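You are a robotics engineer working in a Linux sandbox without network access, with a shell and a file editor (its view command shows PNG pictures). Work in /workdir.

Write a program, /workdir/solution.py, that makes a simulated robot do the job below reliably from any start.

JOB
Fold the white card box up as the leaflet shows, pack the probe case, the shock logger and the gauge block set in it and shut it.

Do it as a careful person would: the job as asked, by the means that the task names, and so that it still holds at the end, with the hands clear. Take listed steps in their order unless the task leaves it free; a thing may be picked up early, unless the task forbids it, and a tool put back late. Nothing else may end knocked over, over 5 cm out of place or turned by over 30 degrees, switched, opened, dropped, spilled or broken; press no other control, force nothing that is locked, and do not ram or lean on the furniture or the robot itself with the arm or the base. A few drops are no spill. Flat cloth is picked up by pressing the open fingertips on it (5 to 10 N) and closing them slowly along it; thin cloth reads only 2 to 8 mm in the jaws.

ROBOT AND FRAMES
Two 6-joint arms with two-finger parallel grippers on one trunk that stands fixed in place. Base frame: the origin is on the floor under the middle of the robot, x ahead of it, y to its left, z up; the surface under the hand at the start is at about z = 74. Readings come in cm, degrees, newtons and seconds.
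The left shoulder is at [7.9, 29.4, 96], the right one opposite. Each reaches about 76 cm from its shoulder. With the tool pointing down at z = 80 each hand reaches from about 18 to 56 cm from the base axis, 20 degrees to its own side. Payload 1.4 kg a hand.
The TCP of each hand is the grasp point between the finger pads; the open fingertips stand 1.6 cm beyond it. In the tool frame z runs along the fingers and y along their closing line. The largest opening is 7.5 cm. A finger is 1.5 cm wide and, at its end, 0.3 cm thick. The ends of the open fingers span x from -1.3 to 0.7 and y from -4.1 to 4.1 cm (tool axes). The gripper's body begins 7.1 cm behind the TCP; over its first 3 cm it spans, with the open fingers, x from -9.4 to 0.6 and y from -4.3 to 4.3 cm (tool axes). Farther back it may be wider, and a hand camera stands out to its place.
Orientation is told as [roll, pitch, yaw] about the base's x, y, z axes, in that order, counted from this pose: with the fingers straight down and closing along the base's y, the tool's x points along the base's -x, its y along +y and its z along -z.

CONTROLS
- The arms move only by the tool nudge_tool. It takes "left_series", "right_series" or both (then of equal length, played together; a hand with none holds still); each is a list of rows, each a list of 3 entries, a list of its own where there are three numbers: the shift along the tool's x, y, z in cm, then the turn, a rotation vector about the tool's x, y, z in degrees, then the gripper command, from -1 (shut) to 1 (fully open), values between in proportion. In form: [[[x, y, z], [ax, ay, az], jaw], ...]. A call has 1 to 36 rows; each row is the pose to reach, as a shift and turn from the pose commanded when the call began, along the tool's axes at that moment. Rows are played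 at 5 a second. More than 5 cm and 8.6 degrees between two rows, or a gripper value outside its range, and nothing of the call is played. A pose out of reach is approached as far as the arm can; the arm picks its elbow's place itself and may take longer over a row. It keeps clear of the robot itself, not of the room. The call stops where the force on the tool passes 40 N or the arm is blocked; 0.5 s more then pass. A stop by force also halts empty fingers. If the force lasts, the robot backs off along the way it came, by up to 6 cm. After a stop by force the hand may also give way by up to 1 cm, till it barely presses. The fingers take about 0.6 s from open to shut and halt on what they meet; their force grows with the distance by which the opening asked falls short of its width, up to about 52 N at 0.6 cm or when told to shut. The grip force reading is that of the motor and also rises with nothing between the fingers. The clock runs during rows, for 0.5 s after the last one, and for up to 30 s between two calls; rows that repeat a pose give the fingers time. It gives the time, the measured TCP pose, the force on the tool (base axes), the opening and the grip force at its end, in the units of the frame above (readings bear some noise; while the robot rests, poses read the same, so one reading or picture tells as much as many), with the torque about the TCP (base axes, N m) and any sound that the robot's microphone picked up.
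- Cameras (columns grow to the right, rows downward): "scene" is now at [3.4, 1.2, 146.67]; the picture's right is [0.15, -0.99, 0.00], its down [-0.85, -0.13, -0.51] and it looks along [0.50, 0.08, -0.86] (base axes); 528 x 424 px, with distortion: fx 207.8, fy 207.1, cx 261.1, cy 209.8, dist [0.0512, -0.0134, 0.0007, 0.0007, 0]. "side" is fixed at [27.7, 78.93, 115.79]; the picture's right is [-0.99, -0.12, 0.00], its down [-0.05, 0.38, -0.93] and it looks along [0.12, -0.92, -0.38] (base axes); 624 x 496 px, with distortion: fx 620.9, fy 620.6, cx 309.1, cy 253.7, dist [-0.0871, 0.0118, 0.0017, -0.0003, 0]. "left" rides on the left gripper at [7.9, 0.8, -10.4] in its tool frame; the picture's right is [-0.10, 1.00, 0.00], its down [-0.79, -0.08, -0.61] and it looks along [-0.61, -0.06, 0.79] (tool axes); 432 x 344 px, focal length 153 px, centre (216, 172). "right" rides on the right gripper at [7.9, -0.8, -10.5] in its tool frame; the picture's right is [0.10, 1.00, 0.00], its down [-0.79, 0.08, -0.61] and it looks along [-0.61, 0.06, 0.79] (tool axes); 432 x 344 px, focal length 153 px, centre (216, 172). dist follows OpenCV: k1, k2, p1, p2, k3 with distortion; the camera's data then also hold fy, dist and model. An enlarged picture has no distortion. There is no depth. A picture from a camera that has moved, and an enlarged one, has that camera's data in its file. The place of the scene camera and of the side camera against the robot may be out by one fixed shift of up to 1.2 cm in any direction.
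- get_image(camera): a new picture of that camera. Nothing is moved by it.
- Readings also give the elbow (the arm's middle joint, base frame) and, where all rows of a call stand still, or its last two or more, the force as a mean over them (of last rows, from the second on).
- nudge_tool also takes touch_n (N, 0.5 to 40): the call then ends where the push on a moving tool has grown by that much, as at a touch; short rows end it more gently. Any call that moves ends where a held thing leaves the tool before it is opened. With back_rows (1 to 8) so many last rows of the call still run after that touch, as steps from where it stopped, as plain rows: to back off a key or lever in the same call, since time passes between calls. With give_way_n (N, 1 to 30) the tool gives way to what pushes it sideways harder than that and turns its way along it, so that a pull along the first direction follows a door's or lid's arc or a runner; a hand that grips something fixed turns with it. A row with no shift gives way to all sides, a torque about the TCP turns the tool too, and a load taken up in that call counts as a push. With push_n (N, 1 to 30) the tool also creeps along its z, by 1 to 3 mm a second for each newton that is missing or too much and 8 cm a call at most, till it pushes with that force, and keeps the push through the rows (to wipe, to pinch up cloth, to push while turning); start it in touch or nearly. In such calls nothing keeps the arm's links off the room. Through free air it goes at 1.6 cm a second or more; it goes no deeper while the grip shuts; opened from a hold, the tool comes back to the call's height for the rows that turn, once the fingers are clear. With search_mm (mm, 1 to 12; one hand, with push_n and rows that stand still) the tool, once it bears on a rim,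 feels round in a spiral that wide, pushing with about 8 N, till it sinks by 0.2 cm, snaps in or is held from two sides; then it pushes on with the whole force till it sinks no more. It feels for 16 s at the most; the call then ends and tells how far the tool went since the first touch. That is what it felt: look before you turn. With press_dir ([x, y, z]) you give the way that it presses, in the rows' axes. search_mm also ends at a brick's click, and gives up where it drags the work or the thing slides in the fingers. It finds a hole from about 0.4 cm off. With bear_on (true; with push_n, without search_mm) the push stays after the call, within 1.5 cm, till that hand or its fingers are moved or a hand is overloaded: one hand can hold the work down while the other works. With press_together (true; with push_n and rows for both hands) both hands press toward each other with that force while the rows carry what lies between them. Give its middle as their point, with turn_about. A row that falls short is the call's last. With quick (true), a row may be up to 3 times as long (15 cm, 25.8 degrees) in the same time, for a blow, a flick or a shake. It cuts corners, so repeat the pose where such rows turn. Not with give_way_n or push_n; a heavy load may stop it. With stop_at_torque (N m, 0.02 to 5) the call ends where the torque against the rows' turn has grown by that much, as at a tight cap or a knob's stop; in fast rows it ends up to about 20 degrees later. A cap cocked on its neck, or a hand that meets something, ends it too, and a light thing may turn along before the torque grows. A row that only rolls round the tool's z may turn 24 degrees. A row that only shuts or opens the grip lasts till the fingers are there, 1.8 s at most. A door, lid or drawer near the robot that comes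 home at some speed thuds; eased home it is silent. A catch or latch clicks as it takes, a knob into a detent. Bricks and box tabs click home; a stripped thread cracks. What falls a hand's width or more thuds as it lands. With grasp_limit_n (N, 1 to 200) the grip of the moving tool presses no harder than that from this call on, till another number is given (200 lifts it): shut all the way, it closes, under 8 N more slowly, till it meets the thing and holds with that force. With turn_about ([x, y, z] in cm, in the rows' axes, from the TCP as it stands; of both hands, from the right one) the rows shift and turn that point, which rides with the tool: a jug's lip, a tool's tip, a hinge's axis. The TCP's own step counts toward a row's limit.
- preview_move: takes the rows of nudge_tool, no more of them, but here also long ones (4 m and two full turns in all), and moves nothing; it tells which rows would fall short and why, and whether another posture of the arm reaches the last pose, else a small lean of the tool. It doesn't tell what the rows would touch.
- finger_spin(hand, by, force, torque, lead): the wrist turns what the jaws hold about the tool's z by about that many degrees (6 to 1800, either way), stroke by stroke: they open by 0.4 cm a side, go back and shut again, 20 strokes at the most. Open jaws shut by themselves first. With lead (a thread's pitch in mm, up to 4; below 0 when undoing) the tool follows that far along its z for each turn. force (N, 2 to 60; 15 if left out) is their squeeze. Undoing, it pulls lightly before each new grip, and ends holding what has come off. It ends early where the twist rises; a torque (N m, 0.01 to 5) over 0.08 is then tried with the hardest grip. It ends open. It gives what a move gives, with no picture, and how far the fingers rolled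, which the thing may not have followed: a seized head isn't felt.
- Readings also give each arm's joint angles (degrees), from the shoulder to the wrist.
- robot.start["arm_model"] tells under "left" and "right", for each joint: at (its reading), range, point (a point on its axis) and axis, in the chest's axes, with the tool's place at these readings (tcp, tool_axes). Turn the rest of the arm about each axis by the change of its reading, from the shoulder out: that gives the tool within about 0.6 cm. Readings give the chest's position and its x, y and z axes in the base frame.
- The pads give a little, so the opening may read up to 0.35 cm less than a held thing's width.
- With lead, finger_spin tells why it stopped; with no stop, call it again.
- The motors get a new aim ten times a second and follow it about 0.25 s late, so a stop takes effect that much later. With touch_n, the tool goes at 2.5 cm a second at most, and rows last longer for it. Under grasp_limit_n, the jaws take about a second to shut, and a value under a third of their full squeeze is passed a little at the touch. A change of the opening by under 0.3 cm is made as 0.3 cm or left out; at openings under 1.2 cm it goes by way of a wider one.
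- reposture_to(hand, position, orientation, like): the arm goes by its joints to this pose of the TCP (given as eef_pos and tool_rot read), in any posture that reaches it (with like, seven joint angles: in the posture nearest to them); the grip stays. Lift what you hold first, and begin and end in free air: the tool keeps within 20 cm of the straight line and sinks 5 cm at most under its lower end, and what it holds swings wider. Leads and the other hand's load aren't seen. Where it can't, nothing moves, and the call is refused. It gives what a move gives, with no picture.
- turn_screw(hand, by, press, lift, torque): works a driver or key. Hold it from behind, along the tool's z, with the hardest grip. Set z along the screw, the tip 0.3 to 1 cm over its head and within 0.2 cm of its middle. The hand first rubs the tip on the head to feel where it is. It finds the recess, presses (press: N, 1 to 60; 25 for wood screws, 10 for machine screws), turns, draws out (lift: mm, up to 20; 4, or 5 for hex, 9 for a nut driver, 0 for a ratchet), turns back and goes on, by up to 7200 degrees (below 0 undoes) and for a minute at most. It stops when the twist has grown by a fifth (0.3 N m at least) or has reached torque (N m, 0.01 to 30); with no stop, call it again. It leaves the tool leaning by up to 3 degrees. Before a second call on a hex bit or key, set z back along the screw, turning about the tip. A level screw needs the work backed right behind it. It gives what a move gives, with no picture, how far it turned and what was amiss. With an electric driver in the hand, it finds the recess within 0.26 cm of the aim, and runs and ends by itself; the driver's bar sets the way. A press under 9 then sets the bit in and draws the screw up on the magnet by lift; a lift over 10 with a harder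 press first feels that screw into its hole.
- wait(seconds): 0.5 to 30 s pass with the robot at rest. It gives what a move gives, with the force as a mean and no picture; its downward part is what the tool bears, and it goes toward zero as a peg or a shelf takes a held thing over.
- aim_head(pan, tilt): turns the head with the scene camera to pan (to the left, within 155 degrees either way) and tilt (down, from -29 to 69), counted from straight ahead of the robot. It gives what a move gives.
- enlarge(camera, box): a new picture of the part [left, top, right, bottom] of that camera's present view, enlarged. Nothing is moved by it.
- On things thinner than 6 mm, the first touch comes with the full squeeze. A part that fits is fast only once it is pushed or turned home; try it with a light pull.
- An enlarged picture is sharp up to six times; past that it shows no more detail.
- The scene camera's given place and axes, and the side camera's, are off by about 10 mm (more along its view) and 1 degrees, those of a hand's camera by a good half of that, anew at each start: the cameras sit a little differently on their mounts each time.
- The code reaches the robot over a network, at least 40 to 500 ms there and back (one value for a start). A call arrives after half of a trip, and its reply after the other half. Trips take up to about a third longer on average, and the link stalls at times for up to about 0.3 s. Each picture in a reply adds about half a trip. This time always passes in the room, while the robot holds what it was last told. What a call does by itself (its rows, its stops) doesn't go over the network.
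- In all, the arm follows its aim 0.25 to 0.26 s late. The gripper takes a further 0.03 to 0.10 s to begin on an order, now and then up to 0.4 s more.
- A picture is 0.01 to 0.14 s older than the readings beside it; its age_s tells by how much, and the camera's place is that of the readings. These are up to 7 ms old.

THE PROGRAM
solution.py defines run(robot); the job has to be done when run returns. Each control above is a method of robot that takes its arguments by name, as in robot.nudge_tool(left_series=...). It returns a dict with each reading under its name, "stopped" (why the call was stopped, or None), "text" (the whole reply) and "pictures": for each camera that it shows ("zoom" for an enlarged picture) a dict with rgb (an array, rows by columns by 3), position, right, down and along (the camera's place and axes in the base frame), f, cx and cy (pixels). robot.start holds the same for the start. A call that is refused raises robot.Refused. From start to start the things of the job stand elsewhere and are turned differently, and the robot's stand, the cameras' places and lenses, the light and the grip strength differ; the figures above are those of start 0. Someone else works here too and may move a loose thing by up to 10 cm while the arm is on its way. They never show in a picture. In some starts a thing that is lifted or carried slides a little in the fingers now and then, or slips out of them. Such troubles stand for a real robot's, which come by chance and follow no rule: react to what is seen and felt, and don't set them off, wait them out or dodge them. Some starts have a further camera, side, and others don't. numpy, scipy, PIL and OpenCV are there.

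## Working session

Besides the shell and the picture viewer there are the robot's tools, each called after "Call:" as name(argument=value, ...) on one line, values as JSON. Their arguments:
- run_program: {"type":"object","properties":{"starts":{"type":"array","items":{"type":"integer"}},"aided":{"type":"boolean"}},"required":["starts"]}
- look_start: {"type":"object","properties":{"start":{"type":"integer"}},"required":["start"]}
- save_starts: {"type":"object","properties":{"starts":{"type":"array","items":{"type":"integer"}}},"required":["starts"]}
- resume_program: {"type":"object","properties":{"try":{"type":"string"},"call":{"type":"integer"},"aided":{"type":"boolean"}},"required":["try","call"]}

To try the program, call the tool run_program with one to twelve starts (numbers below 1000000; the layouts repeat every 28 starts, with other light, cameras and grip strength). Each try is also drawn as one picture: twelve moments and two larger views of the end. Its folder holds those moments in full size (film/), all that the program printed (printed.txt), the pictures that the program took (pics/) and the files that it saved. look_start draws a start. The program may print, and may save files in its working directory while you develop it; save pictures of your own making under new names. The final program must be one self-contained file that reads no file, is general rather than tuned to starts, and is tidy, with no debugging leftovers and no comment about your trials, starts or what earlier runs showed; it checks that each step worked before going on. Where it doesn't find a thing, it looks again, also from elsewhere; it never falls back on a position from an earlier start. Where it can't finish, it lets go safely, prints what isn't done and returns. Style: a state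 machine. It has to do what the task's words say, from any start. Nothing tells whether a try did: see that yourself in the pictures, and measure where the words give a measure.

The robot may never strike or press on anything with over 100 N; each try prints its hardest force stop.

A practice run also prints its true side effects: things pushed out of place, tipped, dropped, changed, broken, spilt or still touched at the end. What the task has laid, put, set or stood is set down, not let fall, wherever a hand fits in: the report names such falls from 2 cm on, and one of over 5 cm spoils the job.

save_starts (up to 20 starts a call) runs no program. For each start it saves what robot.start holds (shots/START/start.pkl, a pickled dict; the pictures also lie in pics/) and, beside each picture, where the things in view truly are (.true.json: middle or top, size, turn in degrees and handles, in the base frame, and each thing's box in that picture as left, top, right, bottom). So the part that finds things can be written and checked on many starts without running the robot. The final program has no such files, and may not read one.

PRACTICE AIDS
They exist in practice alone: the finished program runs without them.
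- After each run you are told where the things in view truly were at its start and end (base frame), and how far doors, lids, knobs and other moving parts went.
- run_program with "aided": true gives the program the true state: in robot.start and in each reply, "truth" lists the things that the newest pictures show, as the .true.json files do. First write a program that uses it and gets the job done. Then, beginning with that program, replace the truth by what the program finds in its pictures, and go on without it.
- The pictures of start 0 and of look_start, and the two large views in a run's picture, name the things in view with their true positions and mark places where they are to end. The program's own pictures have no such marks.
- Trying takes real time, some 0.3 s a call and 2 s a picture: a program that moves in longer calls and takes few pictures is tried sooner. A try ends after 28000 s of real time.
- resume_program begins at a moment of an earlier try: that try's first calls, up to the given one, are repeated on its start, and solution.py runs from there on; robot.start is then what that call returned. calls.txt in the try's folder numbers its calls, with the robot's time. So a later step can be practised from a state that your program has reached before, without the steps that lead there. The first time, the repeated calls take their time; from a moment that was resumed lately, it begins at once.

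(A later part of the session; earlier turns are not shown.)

View /tmp/a.png

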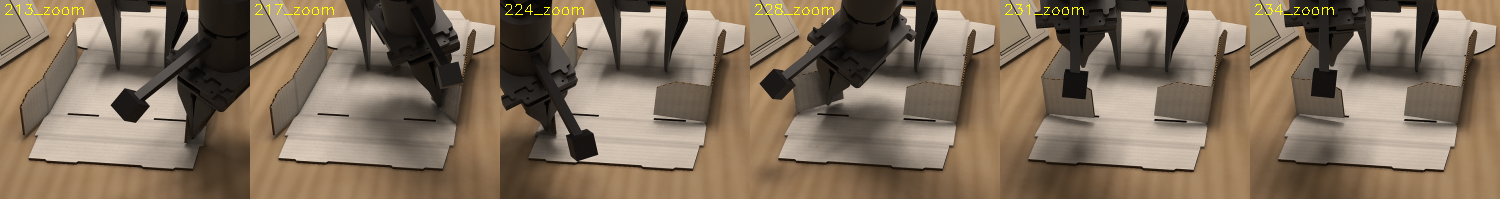

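```bash
cd /workdir; wc -l src/*.py dev/*.py; cat src/a_geom.py src/b_blank.py
```

```text
  126 src/a_geom.py
  139 src/b_blank.py
  315 src/c_vision.py
  233 src/d_rig.py
  277 src/e_fold.py
    9 dev/base0.py
  108 dev/lib.py
   13 dev/mont.py
   52 dev/old_break.py
   24 dev/vis.py
   17 dev/vtest.py
   82 dev/x.py
 1395 total
import re

import cv2
import numpy as np
from scipy.spatial.transform import Rotation

UP = np.array([0.0, 0.0, 1.0])
TOOL_DOWN = np.diag([-1.0, 1.0, -1.0])


# ---------------------------------------------------------------- geometry

def vec(*values):
    return np.array(values, float)


def unit(v):
    v = np.asarray(v, float)
    return v / np.linalg.norm(v)


def sind(a):
    return np.sin(np.radians(a))


def cosd(a):
    return np.cos(np.radians(a))


def wrap(a):
    return (a + 180.0) % 360.0 - 180.0


def rot(axis, degrees):
    x, y, z = unit(axis)
    k = np.array([[0, -z, y], [z, 0, -x], [-y, x, 0]])
    return np.eye(3) + sind(degrees) * k + (1 - cosd(degrees)) * k @ k


def rotvec(matrix):
    return Rotation.from_matrix(matrix).as_rotvec(degrees=True)


def rigid(turn=None, shift=(0, 0, 0)):
    pose = np.eye(4)
    if turn is not None:
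        pose[:3, :3] = turn
    pose[:3, 3] = shift
    return pose


def turn_about(point, axis, degrees):
    turn = rot(axis, degrees)
    return rigid(turn, np.asarray(point, float) - turn @ point)


def inverse(pose):
    return rigid(pose[:3, :3].T, -pose[:3, :3].T @ pose[:3, 3])


def apply(pose, points):
    return np.asarray(points, float) @ pose[:3, :3].T + pose[:3, 3]


def planar(x, y, z, yaw):
    return rigid(rot(UP, yaw), (x, y, z))


def blend(a, b, share):
    turn = Rotation.from_rotvec(share * rotvec(a[:3, :3].T @ b[:3, :3]), degrees=True)
    return rigid(a[:3, :3] @ turn.as_matrix(), a[:3, 3] + share * (b[:3, 3] - a[:3, 3]))


def gap(a, b):
    """Distance (cm) and angle (degrees) between two poses."""
    return np.linalg.norm(a[:3, 3] - b[:3, 3]), np.linalg.norm(rotvec(a[:3, :3].T @ b[:3, :3]))


def from_reading(position, rpy):
    return rigid(Rotation.from_euler("xyz", rpy, degrees=True).as_matrix() @ TOOL_DOWN, position)


def to_rpy(pose):
    return Rotation.from_matrix(pose[:3, :3] @ TOOL_DOWN).as_euler("xyz", degrees=True)


class Chain:
    """Kinematics of one arm, from the model that the robot gives."""

    JOINTS = [0, 1, 3, 4, 5, 6]

    def __init__(self, model, chest):
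        self.zero = np.array(model["at"])[self.JOINTS]
        self.limits = np.array(model["range"])[self.JOINTS]
        self.points = apply(chest, np.array(model["point"])[self.JOINTS])
        self.axes = np.array([chest[:3, :3] @ unit(model["axis"][j]) for j in self.JOINTS])
        u, _, v = np.linalg.svd(np.array(model["tool_axes"]).T)
        self.tool = chest @ rigid(u @ v, model["tcp"])

    def forward(self, q):
        """Tool pose, and a point and the direction of each joint's axis."""
        pose, points, axes = np.eye(4), [], []
        for point, axis, angle in zip(self.points, self.axes, q - self.zero):
            points.append(apply(pose, point))
            axes.append(pose[:3, :3] @ axis)
            pose = pose @ turn_about(point, axis, angle)
        return pose @ self.tool, np.array(points), np.array(axes)

    def solve(self, goal, q, limited=True):
        """Joint angles for a tool pose, and by how much (cm) they miss it."""
        q = np.array(q, float)
        for _ in range(40):
            pose, points, axes = self.forward(q)
            error = np.r_[goal[:3, 3] - pose[:3, 3],
                          20 * np.radians(rotvec(goal[:3, :3] @ pose[:3, :3].T))]
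            if error @ error < 1e-4:
                break
            jac = np.vstack([np.cross(axes, pose[:3, 3] - points).T, 20 * axes.T])
            step = np.degrees(jac.T @ np.linalg.solve(jac @ jac.T + 0.5 * np.eye(6), error))
            moved = q + step * min(1.0, 25 / np.abs(step).max())
            moved = np.clip(moved, *self.limits.T) if limited else moved
            if np.abs(moved - q).max() < 1e-3:
                break
            q = moved
        return q, np.linalg.norm(error)


# ---------------------------------------------------------------- the card blank
# Box frame: origin under the floor's middle, x toward the front wall, z up.

CARD = 0.3
FLOOR_X, FLOOR_Y = 8.16, 9.15
WALL = 4.9
EAR_X = 7.82
TOP_X, INNER_X, INNER_END = 13.07, 13.76, 18.3
LID_X, FLAP_X, FLAP_END = -13.06, -28.35, -32.4
WING_Y, WING_END = 8.73, 12.8


def rectangle(x0, x1, y0, y1):
    return [(x0, y0), (x1, y0), (x1, y1), (x0, y1)]


def mirrored(half):
    return half + [(x, -y) for x, y in reversed(half)]


def blank_panels():
    """name: (parent, a point on its crease, the way it extends from there, convex outlines)."""
    tab = [(INNER_END - 0.1, 3.3), (18.6, 3.5), (18.6, 6.5), (INNER_END - 0.1, 6.7)]
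    panels = {
        "floor": (None, (0, 0), (1, 0), [rectangle(-FLOOR_X, FLOOR_X, -FLOOR_Y, FLOOR_Y)]),
        "front": ("floor", (FLOOR_X, 0), (1, 0), [rectangle(FLOOR_X, TOP_X, -FLOOR_Y, FLOOR_Y)]),
        "top": ("front", (TOP_X, 0), (1, 0), [rectangle(TOP_X, INNER_X, -8.7, 8.7)]),
        "inner": ("top", (INNER_X, 0), (1, 0),
                  [mirrored([(INNER_X, 8.7), (INNER_END, 8.5)]), tab, [(x, -y) for x, y in tab]]),
        "back": ("floor", (-FLOOR_X, 0), (-1, 0), [rectangle(LID_X, -FLOOR_X, -FLOOR_Y, FLOOR_Y)]),
        "lid": ("back", (LID_X, 0), (-1, 0), [rectangle(FLAP_X, LID_X, -WING_Y, WING_Y)]),
        "flap": ("lid", (FLAP_X, 0), (-1, 0), [mirrored([(FLAP_X, 8.15), (FLAP_END, 7.0)])]),
    }
    rim = FLOOR_Y + WALL
    sided = {
        "side": ("floor", (0, FLOOR_Y), (0, 1), rectangle(-EAR_X, EAR_X, FLOOR_Y, rim)),
        "front ear": ("side", (EAR_X, 0), (1, 0),
                      [(EAR_X, 9.38), (13.7, 9.38), (13.7, 12.72), (11.6, 13.82), (EAR_X, 13.82)]),
        "back ear": ("side", (-EAR_X, 0), (-1, 0),
                     [(-EAR_X, 9.38), (-13.38, 9.38), (-13.38, 12.78), (-11.35, 13.82), (-EAR_X, 13.82)]),
        "wing": ("lid", (0, WING_Y), (0, 1),
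                 [(-13.6, WING_Y), (-13.82, 9.54), (-14.35, 10.36), (-15.25, 11.17), (-16.45, 11.99),
                  (-18.0, WING_END), (-26.0, WING_END), (-27.6, WING_Y)]),
    }
    for mark, s in (("+", 1), ("-", -1)):
        for name, (parent, (px, py), (dx, dy), outline) in sided.items():
            parent += mark if parent == "side" else ""
            panels[name + mark] = (parent, (px, s * py), (dx, s * dy), [[(x, s * y) for x, y in outline]])
    return panels


PANELS = blank_panels()
HINGES = [name for name in PANELS if name != "floor"]
SLOTS = [rectangle(7.22, 7.68, 3.2, 6.8), rectangle(7.22, 7.68, -6.8, -3.2)]


def crease(name):
    """A point on a panel's crease and the axis about which it rises, on the flat blank."""
    _, (px, py), (dx, dy), _ = PANELS[name]
    return vec(px, py, CARD / 2), vec(dy, -dx, 0)


def lineage(name):
    return [] if name == "floor" else [name] + lineage(PANELS[name][0])


def riders(name):
    return [n for n in HINGES if name in lineage(n)]


def panel_poses(angles):
    """Where each panel of the flat blank has gone in the box frame, for these crease angles."""
    poses = {"floor": np.eye(4)}
    for name in HINGES:
        poses[name] = poses[PANELS[name][0]] @ turn_about(*crease(name), angles[name])
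    return poses


class Piece:
    """A convex slab of a panel, as half spaces; its cut faces are dark, its creases white."""

    def __init__(self, panel, outline):
        corners = np.array(outline, float)
        following = np.roll(corners, -1, axis=0)
        if np.sum(corners[:, 0] * following[:, 1] - corners[:, 1] * following[:, 0]) < 0:
            corners = corners[::-1]
            following = np.roll(corners, -1, axis=0)
        self.panel, self.corners, self.following = panel, corners, following
        along = following - corners
        outward = np.c_[along[:, 1], -along[:, 0]] / np.linalg.norm(along, axis=1)[:, None]
        self.normals = np.vstack([np.c_[outward, np.zeros(len(corners))], UP, -UP])
        self.offsets = np.r_[np.sum(outward * corners, axis=1), CARD, 0.0]
        joints = [n for n in HINGES if panel in (n, PANELS[n][0])]
        folded = [any(np.abs((np.array([a, b]) - PANELS[n][1]) @ PANELS[n][2]).max() < 0.02 for n in joints)
                  for a, b in zip(corners, following)]
        self.white = np.r_[folded, True, True].astype(bool)


PIECES = [Piece(name, outline) for name, (_, _, _, outlines) in PANELS.items() for outline in outlines]
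SLOT_PIECES = [Piece("floor", outline) for outline in SLOTS]


def edge_samples(spacing):
    """Points along all outlines on the flat blank: panel, point, direction of the edge."""
    names, points, ways = [], [], []
    for piece in PIECES + SLOT_PIECES:
        for a, b in zip(piece.corners, piece.following):
            count = int(np.linalg.norm(b - a) / spacing)
            for share in (np.arange(count) + 0.5) / max(count, 1):
                names.append(piece.panel)
                points.append(np.r_[a + share * (b - a), CARD])
                ways.append(np.r_[unit(b - a), 0.0])
    return np.array(names), np.array(points), np.array(ways)


def cast(poses, origin, rays):
    """Depth at which each ray meets the card (inf if it does not) and its whiteness (nan in shade)."""
    depth, white = np.full(len(rays), np.inf), np.zeros(len(rays), np.float32)
    rays = rays.astype(np.float32)
    for piece in PIECES:
        pose = poses[piece.panel]
        start = apply(inverse(pose), origin)
        slope = (piece.normals @ pose[:3, :3].T).astype(np.float32) @ rays.T
        slope[slope == 0] = 1e-9
        reach = (piece.offsets - piece.normals @ start).astype(np.float32)[:, None] / slope
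        entering = np.where(slope < 0, reach, -np.inf)
        enter = entering.max(axis=0)
        hit = np.flatnonzero((enter < np.where(slope > 0, reach, np.inf).min(axis=0))
                             & (enter > 0) & (enter < depth))
        depth[hit] = enter[hit]
        shade = piece.white & (piece.normals @ pose[2, :3] < -0.1)
        white[hit] = np.where(shade, np.nan, piece.white)[entering[:, hit].argmax(axis=0)]
        if piece.panel == "floor":
            spot = start + enter[hit, None] * (rays[hit] @ pose[:3, :3])
            for slot in SLOT_PIECES:
                white[hit[np.all(spot @ slot.normals[:-2].T < slot.offsets[:-2], axis=1)]] = 0
    return depth, white
```

```bash
cd /workdir; cat src/c_vision.py src/d_rig.py
```

```text
# ---------------------------------------------------------------- pictures

class View:
    """One pinhole picture. `card` is high on white card and near zero on wood and cut edges."""

    def __init__(self, picture):
        self.rgb = np.asarray(picture["rgb"]).astype(np.float32)
        self.f, self.centre = picture["f"], vec(picture["cx"], picture["cy"]) - 0.5
        u, _, v = np.linalg.svd(np.array([picture["right"], picture["down"], picture["along"]]).T)
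        self.reported = rigid(u @ v, picture["position"])
        smooth = cv2.GaussianBlur(self.rgb, (0, 0), 0.5)
        self.light = smooth.mean(axis=2)
        self.card = smooth[..., 2] - 0.4 * smooth[..., 0]
        self.usable = np.zeros(self.light.shape, np.uint8)
        self.usable[3:-3, 3:-3] = 1
        self.panels = list(PANELS)

    def project(self, camera, points):
        """Pixels and depths of points given in the frame that `camera` is given in."""
        local = (np.asarray(points, float) - camera[:3, 3]) @ camera[:3, :3]
        depth = np.maximum(local[..., 2], 1e-3)
        return self.centre + self.f * local[..., :2] / depth[..., None], local[..., 2]

    def rays(self, camera, pixels):
        flat = (np.asarray(pixels, float) - self.centre) / self.f
        return np.concatenate([flat, np.ones(flat.shape[:-1] + (1,))], axis=-1) @ camera[:3, :3].T

    def hide(self, camera, hull):
        """Mark the picture of a convex body as unusable."""
        pixels, depth = self.project(camera, hull)
        if np.all(depth > 0.5):
            outline = cv2.convexHull(np.clip(pixels, -4000, 4000).round().astype(np.int32))
            cv2.fillConvexPoly(self.usable, outline, 0)
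            cv2.polylines(self.usable, [outline], True, 0, 5)

    @staticmethod
    def sample(image, pixels):
        pixels = pixels.astype(np.float32)
        return cv2.remap(image, pixels[..., 0], pixels[..., 1], cv2.INTER_LINEAR, borderValue=0)


def hand_hulls(opening):
    """Convex bodies (tool frame) that cover the fingers and the gripper's body."""
    hulls = [np.array([(x, y, z) for x, z in ((-0.5, -5.6), (-9.6, -4.2), (-9.6, -9), (-1.5, -9))
                       for y in (-6.5, 6.5)])]
    for s in (1, -1):
        sections = ((0.7, 1.7, 0.35), (-0.6, 1.7, 0.35), (0.7, -5.6, 2.5), (-9.4, -4.2, 1.0), (-6, -5.6, 2.5))
        hulls.append(np.array([(x, s * (opening / 2 + t), z) for x, z, thick in sections for t in (0, thick)]))
    return hulls


class Edges:
    """The card's outlines as one picture should show them, matched across each edge."""

    STEP = 2 / 3
    HALF = 6
    SAMPLES = edge_samples(0.55)

    def __init__(self, view, camera, angles, reach, only):
        chosen = np.isin(self.SAMPLES[0], only)
        names, points, ways = (a[chosen] for a in self.SAMPLES)
        poses = panel_poses(angles)
        for name in set(names):
            own, pose = names == name, poses[name]
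            points[own, 2] = CARD * (apply(inverse(pose), camera[:3, 3])[2] > CARD / 2)
            points[own], ways[own] = apply(pose, points[own]), ways[own] @ pose[:3, :3].T
        pixels, depth = view.project(camera, points)
        along = view.project(camera, points + 0.1 * ways)[0] - pixels
        length = np.linalg.norm(along, axis=1)
        normals = np.c_[along[:, 1], -along[:, 0]] / np.maximum(length, 1e-9)[:, None]
        across = self.STEP * np.arange(-self.HALF, self.HALF + 1)
        strips = pixels[:, None] + across[:, None] * normals[:, None]
        keep = np.flatnonzero((depth > 2) & (length > 0.12) & view.sample(view.usable, strips).all(axis=1))
        met, white = cast(poses, camera[:3, 3], view.rays(camera, strips[keep]).reshape(-1, 3))
        met, white = met.reshape(-1, len(across)), white.reshape(-1, len(across))
        middle = slice(self.HALF - 1, self.HALF + 2)
        seen = (met[:, self.HALF] > depth[keep] - 0.5) & (white[:, middle].std(axis=1) > 0)
        seen &= np.isfinite(white).all(axis=1)
        keep, pattern = keep[seen], white[seen].astype(np.float32)
        self.names, self.points, self.pixels = names[keep], points[keep], pixels[keep]
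        self.normals, self.depth = normals[keep], depth[keep]
        self.weights = np.minimum(1.0, length[keep] * 4)
        self.reach = int(reach / self.STEP)
        self.scores = np.zeros((len(keep), 2 * self.reach + 1), np.float32)
        if len(keep):
            self.polarity = pattern[:, :3].mean(axis=1) - pattern[:, -3:].mean(axis=1)
            self.match(view, cv2.GaussianBlur(pattern, (7, 1), 1.2, borderType=cv2.BORDER_REPLICATE))

    def match(self, view, pattern):
        """Score from 0 to 1 of each edge point for each shift along its normal."""
        across = self.STEP * np.arange(-self.HALF - self.reach, self.HALF + self.reach + 1)
        strips = self.pixels[:, None] + across[:, None] * self.normals[:, None]

        def windows(image):
            return np.lib.stride_tricks.sliding_window_view(view.sample(image, strips), pattern.shape[1], axis=1)

        card = windows(view.card)
        pattern = pattern - pattern.mean(axis=1, keepdims=True)
        size = np.linalg.norm(pattern, axis=1, keepdims=True)
        response = np.einsum("nsk,nk->ns", card, pattern / size)
        likeness = response / (card.std(axis=2) * np.sqrt(pattern.shape[1]) + 2.0)
        contrast = response / size / (windows(view.light).max(axis=2) + 10.0)
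        self.response = response
        self.scores = (np.clip(likeness, 0, 1) ** 2 * np.clip((contrast - 0.04) / 0.1, 0, 1)
                       * windows(view.usable).all(axis=2))

    def best(self, spread):
        """The likeliest shift (pixels) of each point within about `spread`, and its score."""
        shifts = self.STEP * np.arange(-self.reach, self.reach + 1)
        rows = np.arange(len(self.scores))
        k = np.clip((self.scores * np.exp(-0.5 * (shifts / spread) ** 2)).argmax(axis=1), 2, len(shifts) - 3)
        k += np.argmax([self.response[rows, k + d] for d in (-1, 0, 1)], axis=0) - 1
        a, b, c = (self.response[rows, k + d] for d in (-1, 0, 1))
        fine = np.clip(0.5 * (c - a) / np.maximum(2 * b - a - c, 1e-6), -1, 1)
        return shifts[k] + self.STEP * fine, self.scores[rows, k]

    def agreement(self):
        """Score of each point where the model has it."""
        return self.scores[:, self.reach - 1:self.reach + 2].max(axis=1)


class Estimate:
    """Kalman estimate of the box's place, its crease angles and the errors of arms and head camera."""

    BOX = np.arange(3)
    ANGLE = {name: 3 + i for i, name in enumerate(HINGES)}
    ERROR = {"left": np.arange(17, 23), "right": np.arange(23, 29), "scene": np.arange(29, 35)}
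    BLOOM = 35
    JOINT_ERROR = vec(0.7, 1.0, 1.0, 2.5, 2.5, 2.5)

    def __init__(self, table):
        self.table = table
        self.mean = np.zeros(36)
        self.cov = np.diag(np.r_[[20.0] * 3, [0.3] * 14, self.JOINT_ERROR, self.JOINT_ERROR,
                                 [1.0] * 3, [1.0] * 3, 0.3] ** 2)
        self.slack = np.zeros(3)
        self.random = np.random.default_rng(0)

    def box(self, mean=None):
        x, y, yaw = (self.mean if mean is None else mean)[self.BOX]
        return planar(x, y, self.table, yaw)

    def angles(self, mean=None):
        return {name: (self.mean if mean is None else mean)[i] for name, i in self.ANGLE.items()}

    def loosen(self, indices, spread):
        self.cov[indices, indices] += np.square(spread)

    def expect(self, name, angle, spread):
        i = self.ANGLE[name]
        self.mean[i], self.cov[i, :], self.cov[:, i] = angle, 0, 0
        self.cov[i, i] = spread ** 2

    def edges(self, view, mean, reach, only=None):
        camera = view.locate(mean[self.ERROR[view.source]])[0]
        return Edges(view, inverse(self.box(mean)) @ camera, self.angles(mean), reach, only or view.panels)

    def jacobian(self, view, mean, edges):
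        """Pixels that each edge point moves along its normal for a unit of each unknown."""
        camera, twists = view.locate(mean[self.ERROR[view.source]])
        box, degree = self.box(mean), np.pi / 180
        points = apply(box, edges.points)
        flat = (edges.pixels - view.centre) / view.f
        pull = np.c_[edges.normals, -np.sum(edges.normals * flat, axis=1)] @ camera[:3, :3].T
        pull *= (view.f / edges.depth)[:, None]
        wrench = np.c_[pull, np.cross(points, pull)]
        jac = np.zeros((len(points), len(mean)))
        jac[:, :2] = pull[:, :2]
        jac[:, 2] = wrench @ twist(box[:3, 3], UP) * degree
        poses = panel_poses(self.angles(mean))
        for name, i in self.ANGLE.items():
            point, axis = crease(name)
            pose = box @ poses[name]
            rides = np.isin(edges.names, riders(name))
            jac[rides, i] = wrench[rides] @ twist(apply(pose, point), pose[:3, :3] @ axis) * degree
        jac[:, self.ERROR[view.source]] = -wrench @ twists.T
        jac[:, self.BLOOM] = edges.polarity
        return jac

    def search(self, view, mean, cov, reach=24):
        """Coarse fit: draw states from the prior and keep narrowing on those that score best."""
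        edges = self.edges(view, mean, reach)
        if len(edges.names) < 20:
            return mean
        values, vectors = np.linalg.eigh(cov)
        root = vectors * np.sqrt(np.maximum(values, 0))
        jac = self.jacobian(view, mean, edges) @ root / edges.STEP
        _, strength, ways = np.linalg.svd(jac, full_matrices=False)
        ways = ways[strength > 0.7 * np.sqrt(len(jac))]
        if not len(ways):
            return mean
        jac, rows = (jac @ ways.T).astype(np.float32), np.arange(len(jac))
        centre, shape = np.zeros(len(ways)), np.eye(len(ways))
        for blur in (5.0, 4.0, 3.0, 2.0, 1.5):
            scores = cv2.GaussianBlur(edges.scores, (31, 1), blur, borderType=cv2.BORDER_CONSTANT)
            scores[:, [0, -1]] = 0
            draws = centre + self.random.standard_normal((800, len(ways))) @ shape.T
            index = np.clip(draws.astype(np.float32) @ jac.T + edges.reach + 0.5, 0, 2 * edges.reach)
            total = scores[rows, index.astype(int)] @ edges.weights - 0.25 * np.sum(draws ** 2, axis=1)
            elite = draws[np.argsort(-total)[:30]]
            centre = elite.mean(axis=0)
            shape = np.linalg.cholesky(0.9 * np.cov(elite.T).reshape(shape.shape) + 0.1 * shape @ shape.T)
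        return mean + root @ ways.T @ centre

    def refine(self, view, mean, prior, cov, spreads=(6.0, 3.0, 1.5, 1.0)):
        """Robust least squares from `mean` on. Gives the state, its covariance and the last edges."""
        information = np.linalg.inv(cov)
        for spread in spreads:
            edges = self.edges(view, mean, 2 * spread + 2)
            if len(edges.names) < 20:
                return prior, cov, edges
            jac = self.jacobian(view, mean, edges)
            shifts, scores = edges.best(spread * 1.5)
            step = np.zeros(len(mean))
            for _ in range(5):
                weights = 0.5 * edges.weights * scores / (1 + ((shifts - jac @ step) / (0.6 * spread)) ** 2) ** 2
                normal = information + jac.T @ (weights[:, None] * jac)
                step = np.linalg.solve(normal, jac.T @ (weights * shifts) + information @ (prior - mean))
            mean = mean + step
        return mean, np.linalg.inv(normal), edges

    def scan(self, view, mean, name, low, high):
        """The angle of one crease, between two bounds, at which its panels match the picture best."""
        trial, best = mean.copy(), (-np.inf, mean[self.ANGLE[name]])
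        for angle in np.arange(low, high + 0.1, 3.0):
            trial[self.ANGLE[name]] = angle
            edges = self.edges(view, trial, 2, riders(name))
            best = max(best, (np.sum(edges.weights * (edges.agreement() - 0.3)), angle))
        return best[1]

    def widened(self, factor):
        cov = self.cov.copy()
        cov[self.BOX, self.BOX] += (factor * self.slack) ** 2
        return cov

    def place(self, view):
        """Fit the view's panels; where the box may have slid, try other places until one fits."""
        around = [(np.cos(a), np.sin(a)) for a in np.arange(8) * np.pi / 4]
        offsets = [(0, 0)] + [(r * x, r * y) for r in (2.5, 5.0) for x, y in around if self.slack[0] > 0.4]
        best = (-np.inf, 0.0, self.mean)
        for offset in offsets:
            mean = self.mean.copy()
            mean[:2] += self.slack[:2] * offset
            mean, _, edges = self.refine(view, self.search(view, mean, self.widened(1)), self.mean, self.widened(3))
            share, amount = merit(edges)
            if share * amount > best[0]:
                best = (share * amount, share, mean)
            if best[1] > 0.8 and best[0] > 50:
                break
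        return best[2]

    def update(self, view, unknown):
        """Take in a picture, if the blank can be fitted to it. Gives the merit of the fit."""
        view.panels = [name for name in PANELS if not set(lineage(name)) & set(unknown)]
        mean = self.place(view)
        for name, bounds in unknown.items():
            mean[self.ANGLE[name]] = self.scan(view, mean, name, *bounds)
            self.expect(name, mean[self.ANGLE[name]], 6.0)
        view.panels = list(PANELS)
        mean, cov, edges = self.refine(view, mean, self.mean, self.widened(3), (1.5, 1.0))
        share, amount = merit(edges)
        if share > 0.5:
            self.mean, self.cov, self.slack = mean, cov, np.zeros(3)
        return share, amount


def twist(point, axis):
    """Motion of a unit turn (one radian) about an axis through a point."""
    return np.r_[np.cross(point, axis), axis]


def merit(edges):
    """Share of the expected edges that the picture bears out, and their amount."""
    found = np.sum(edges.weights * (edges.agreement() > 0.35))
    return found / (np.sum(edges.weights) + 5.0), found


def finger_apex(opening, s):
    """The corner of a fingertip (tool frame) that stands out in the hand's own camera."""
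    return vec(0.5, s * (opening / 2 + 0.12), 1.6)


def find_apex(view, mount, opening, s):
    """Pixel of the end of one dark finger against a lighter ground, or None."""
    apex = finger_apex(opening, s)
    (guess, behind), depth = view.project(mount, [apex, apex + vec(-0.5, s * 0.12, -1.0)])
    forward = unit(guess - behind)
    scale = view.f / depth[0]
    a, b = np.meshgrid(np.arange(-1.3, 1.3, 0.02), np.arange(-1.6, 1.4, 0.02))
    pixels = guess + scale * (b[..., None] * forward + a[..., None] * vec(forward[1], -forward[0]))
    patch = view.sample(view.light, pixels)
    dark, ground = np.percentile(patch[:25], 10), np.percentile(patch[-50:], 30)
    if ground < 1.6 * dark + 10:
        return None
    _, labels = cv2.connectedComponents((patch < (dark + ground) / 2 + 3).astype(np.uint8))
    sizes = np.bincount(labels[:10].ravel(), minlength=2)
    rows, columns = np.nonzero(labels == 1 + sizes[1:].argmax())
    if len(rows) < 300 or rows.max() > len(patch) - 5:
        return None
    end = rows >= rows.max() - 6
    return pixels[rows.max(), int(round(columns[end].mean()))]


def mount_shift(sightings):
    """Shift of a hand camera in the tool frame that brings the fingertips to where they are seen."""
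    rows, sides = [], []
    for view, mount, apex, pixel in sightings:
        ray = unit(view.rays(mount, pixel))
        rows.append(np.eye(3) - np.outer(ray, ray))
        sides.append(rows[-1] @ (apex - mount[:3, 3]))
    rows, sides = np.vstack(rows + [0.05 * np.eye(3)]), np.concatenate(sides + [np.zeros(3)])
    shift = np.linalg.lstsq(rows, sides, rcond=None)[0]
    return shift, np.abs(rows @ shift - sides)[:-3].max()


# ---------------------------------------------------------------- the robot

HANDS = ("left", "right")
OTHER = {"left": "right", "right": "left"}
TABLE = 74.0
OPEN = 7.5
TIP = vec(0, 0, 1.6)
WRIST_HULL = np.array([(x, y, z) for x in (-8, 0) for y in (-4, 4) for z in (-9, -24)])
GIVE = vec(0.75, 0.75, 0.72, 4.0, 4.0, 4.0)  # degrees that each soft joint yields to 1 N m


class Trouble(Exception):
    """A step did not work."""


class Arm:
    """What is known of one arm: its kinematics, its last command and its camera's mount."""

    def __init__(self, name, start):
        self.name = name
        chest = rigid(np.array(start["chest axes"]).T, start["chest position"])
        self.chain = Chain(start["arm_model"][name], chest)
        self.mount_shift = np.zeros(3)
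        self.note(start)
        self.command, self.asked = self.pose, self.opening
        self.seen_at = self.q

    def note(self, reply):
        self.pose = from_reading(reply[self.name + "_eef_pos"], reply[self.name + "_tool_rot"])
        rough = np.array(reply[self.name + "_joint angles"])[Chain.JOINTS]
        self.q = self.chain.solve(self.pose, rough, limited=False)[0]
        self.opening = reply[self.name + "_gripper_width"]
        self.grip = reply[self.name + "_finger_force"]
        self.force = np.array(reply.get(self.name + "_mean force", reply[self.name + "_wrist_force"]))


class Rig:
    """Moves the hands in the box's frame and keeps the estimate up to date from their cameras."""

    def __init__(self, robot):
        self.robot = robot
        self.arms = {hand: Arm(hand, robot.start) for hand in HANDS}
        self.estimate = Estimate(TABLE)

    def note(self, reply):
        if "left_eef_pos" in reply:
            for arm in self.arms.values():
                arm.note(reply)
        return reply

    def box(self):
        return self.estimate.box()

    def angle(self, name):
        return self.estimate.angles()[name]

    def error(self, hand):
        return self.estimate.mean[Estimate.ERROR[hand]]

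    def tool(self, hand):
        """True pose of a tool in the base frame."""
        arm = self.arms[hand]
        return arm.chain.forward(arm.q + self.error(hand))[0]

    def local(self, hand):
        return inverse(self.box()) @ self.tool(hand)

    # -- seeing

    def hand_view(self, hand, picture):
        arm, view = self.arms[hand], View(picture)
        view.source = hand
        view.mount = rigid(None, arm.mount_shift) @ inverse(arm.pose) @ view.reported
        for hull in hand_hulls(arm.opening):
            view.hide(view.mount, hull)
        q = arm.q

        def locate(error):
            tool, points, axes = arm.chain.forward(q + error)
            return tool @ view.mount, np.radians([twist(p, a) for p, a in zip(points, axes)])

        view.locate = locate
        return view

    def picture(self, hand):
        return self.hand_view(hand, self.note(self.robot.get_image(camera=hand))["pictures"][hand])

    def calibrate(self, hand):
        """Find where a hand's camera sits from the fingertips in its own picture."""
        arm, sightings = self.arms[hand], []
        view = self.hand_view(hand, self.robot.enlarge(camera=hand, box=[136, 96, 296, 224])["pictures"]["zoom"])
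        for s in (1, -1):
            pixel = find_apex(view, view.mount, arm.opening, s)
            if pixel is None:
                return False
            sightings.append((view, view.mount, finger_apex(arm.opening, s), pixel))
        shift, misfit = mount_shift(sightings)
        arm.mount_shift = arm.mount_shift + shift
        return misfit < 0.08

    def look(self, hand, unknown=None):
        """Fit the blank to a new picture. `unknown` gives bounds for creases that may be anywhere."""
        estimate, arm = self.estimate, self.arms[hand]
        view = self.picture(hand)
        other = self.arms[OTHER[hand]]
        for hull in hand_hulls(other.opening) + [WRIST_HULL]:
            view.hide(self.tool(hand) @ view.mount, apply(self.tool(other.name), hull))
        travel = np.abs(arm.q - arm.seen_at).max()
        estimate.loosen(Estimate.ERROR[hand], Estimate.JOINT_ERROR * min(0.3, 0.08 + travel / 200))
        arm.seen_at = arm.q
        return estimate.update(view, unknown or {})

    def disturb(self, shift, turn):
        """The box may have slid by about so much."""
        self.estimate.slack = np.hypot(self.estimate.slack, [shift, shift, turn])

    # -- moving

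    def order(self, hand, pose, force=None, point=TIP):
        """The pose to command for a true pose (base frame) at which `point` pushes with `force`."""
        arm = self.arms[hand]
        q, miss = arm.chain.solve(pose, arm.q, limited=False)
        if miss > 0.5:
            raise Trouble("the %s hand cannot reach %s" % (hand, pose[:3, 3].round()))
        _, points, axes = arm.chain.forward(q)
        if force is not None:
            q = q + GIVE * (np.cross(axes, apply(pose, point) - points) @ force) / 100
        return arm.chain.forward(q - self.error(hand))[0]

    def play(self, rows, carrying=False, **options):
        """Play rows of (commanded pose, opening) for one or both hands. True if all were reached.

        Card that slips from between the fingers stops a call and with it the other hand's push;
        unless something is being carried, both are taken up again."""
        for _ in range(12):
            count = max(len(series) for series in rows.values())
            rows = {hand: series + series[-1:] * (count - len(series)) for hand, series in rows.items()}
            arguments = {}
            for hand, series in rows.items():
                back = inverse(self.arms[hand].command)
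                arguments[hand + "_series"] = [
                    [(back @ pose)[:3, 3].tolist(), rotvec((back @ pose)[:3, :3]).tolist(),
                     float(np.clip(2 * opening / OPEN - 1, -1, 1))] for pose, opening in series[:36]]
            reply = self.note(self.robot.nudge_tool(**arguments, **options))
            halt = re.search(r"stopped in row (\d+)", reply["text"])
            done = int(halt.group(1)) if halt else min(count, 36)
            for hand, series in rows.items():
                self.arms[hand].command, self.arms[hand].asked = series[min(done, count) - 1]
            wanted = {hand: [(arm.command, arm.asked)] for hand, arm in self.arms.items()}
            fell_short = [hand for hand in HANDS if hand + " hand out of reach" in reply["text"]]
            for hand in HANDS if reply["stopped"] else fell_short:
                self.arms[hand].command = self.arms[hand].pose
            if fell_short or reply["stopped"] and (carrying or "left the tool" not in reply["text"]):
                return False
            if reply["stopped"]:
                rows = {hand: self.rows(hand, wanted[hand] + rows.get(hand, [])[done:], 4.0) for hand in HANDS}
            elif done < count:
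                rows = {hand: series[done:] for hand, series in rows.items()}
            else:
                return True
        return False

    def rows(self, hand, waypoints, step):
        """Short rows along straight lines through (commanded pose, opening) waypoints."""
        arm, series = self.arms[hand], []
        last, width = arm.command, arm.asked
        for pose, opening in waypoints:
            opening = width if opening is None else opening
            distance, angle = gap(last, pose)
            count = int(max(1, np.ceil(distance / step), np.ceil(angle / min(8.0, 4 * step))))
            series += [(blend(last, pose, k / count), width + (opening - width) * k / count)
                       for k in range(1, count + 1)]
            last, width = pose, opening
        return series

    def move(self, hand, stops, step=3.0, **options):
        """Move through stops of (true pose in the box frame, opening[, force, point that pushes])."""
        return self.move_both({hand: stops}, step, **options)

    def move_both(self, stops, step=3.0, **options):
        box, rows = self.box(), {}
        for hand, series in stops.items():
            waypoints = [(self.order(hand, box @ pose, *([box[:3, :3] @ load[0], *load[1:]] if load else [])), opening)
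                         for pose, opening, *load in series]
            rows[hand] = self.rows(hand, waypoints, step)
        return self.play(rows, **options)

    def work(self, hand, stops, limit, push=(0, 0, 0), tolerance=0.3, step=0.8):
        """Bring a point of the tool to each stop (pose, opening, point) against what resists it.

        The push that makes up for the arm's give is carried on from stop to stop. Gives the last
        push and miss."""
        arm, push = self.arms[hand], np.array(push, float)
        for pose, opening, point in stops:
            for _ in range(4):
                self.move(hand, [(pose, opening, push, point)], step)
                tool, points, axes = arm.chain.forward(arm.q)
                miss = apply(pose, point) - apply(self.local(hand), point)
                if np.linalg.norm(miss) < tolerance:
                    break
                levers = np.cross(axes, apply(tool, point) - points) @ self.box()[:3, :3]
                more = push + np.linalg.solve(levers.T @ (np.radians(GIVE)[:, None] * levers) / 100, miss)
                more *= min(1.0, limit / np.linalg.norm(more))
                DBG('work', 'miss %s push %s' % (miss.round(1), push.round(1)))
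                if np.linalg.norm(more - push) < 0.5:
                    break
                push = more
        return push, np.linalg.norm(miss)

    def trim(self, hand):
        """In free air the arm rests close to its command: take that for the command."""
        arm = self.arms[hand]
        lag = arm.chain.solve(arm.command, arm.q, limited=False)[0] - arm.q
        arm.command = arm.chain.forward(arm.q + np.clip(lag, -0.2, 0.2))[0]

    def reaches(self, hand, poses, margin=4.0):
        """Whether an arm can take these poses (box frame) with its joints off their ends."""
        chain, q = self.arms[hand].chain, self.arms[hand].q
        for pose in poses:
            q, miss = chain.solve(self.box() @ pose, q)
            if miss > 0.2 or np.abs(q[:, None] - chain.limits).min() < margin:
                return False
        return True


def aim(tip, z, x, point=TIP):
    """Tool pose with `point` at `tip`, the fingers along z and the camera toward x."""
    z = unit(z)
    x = unit(np.asarray(x, float) - z * (z @ x))
    turn = np.array([x, np.cross(z, x), z]).T
    return rigid(turn, np.asarray(tip, float) - turn @ point)
```

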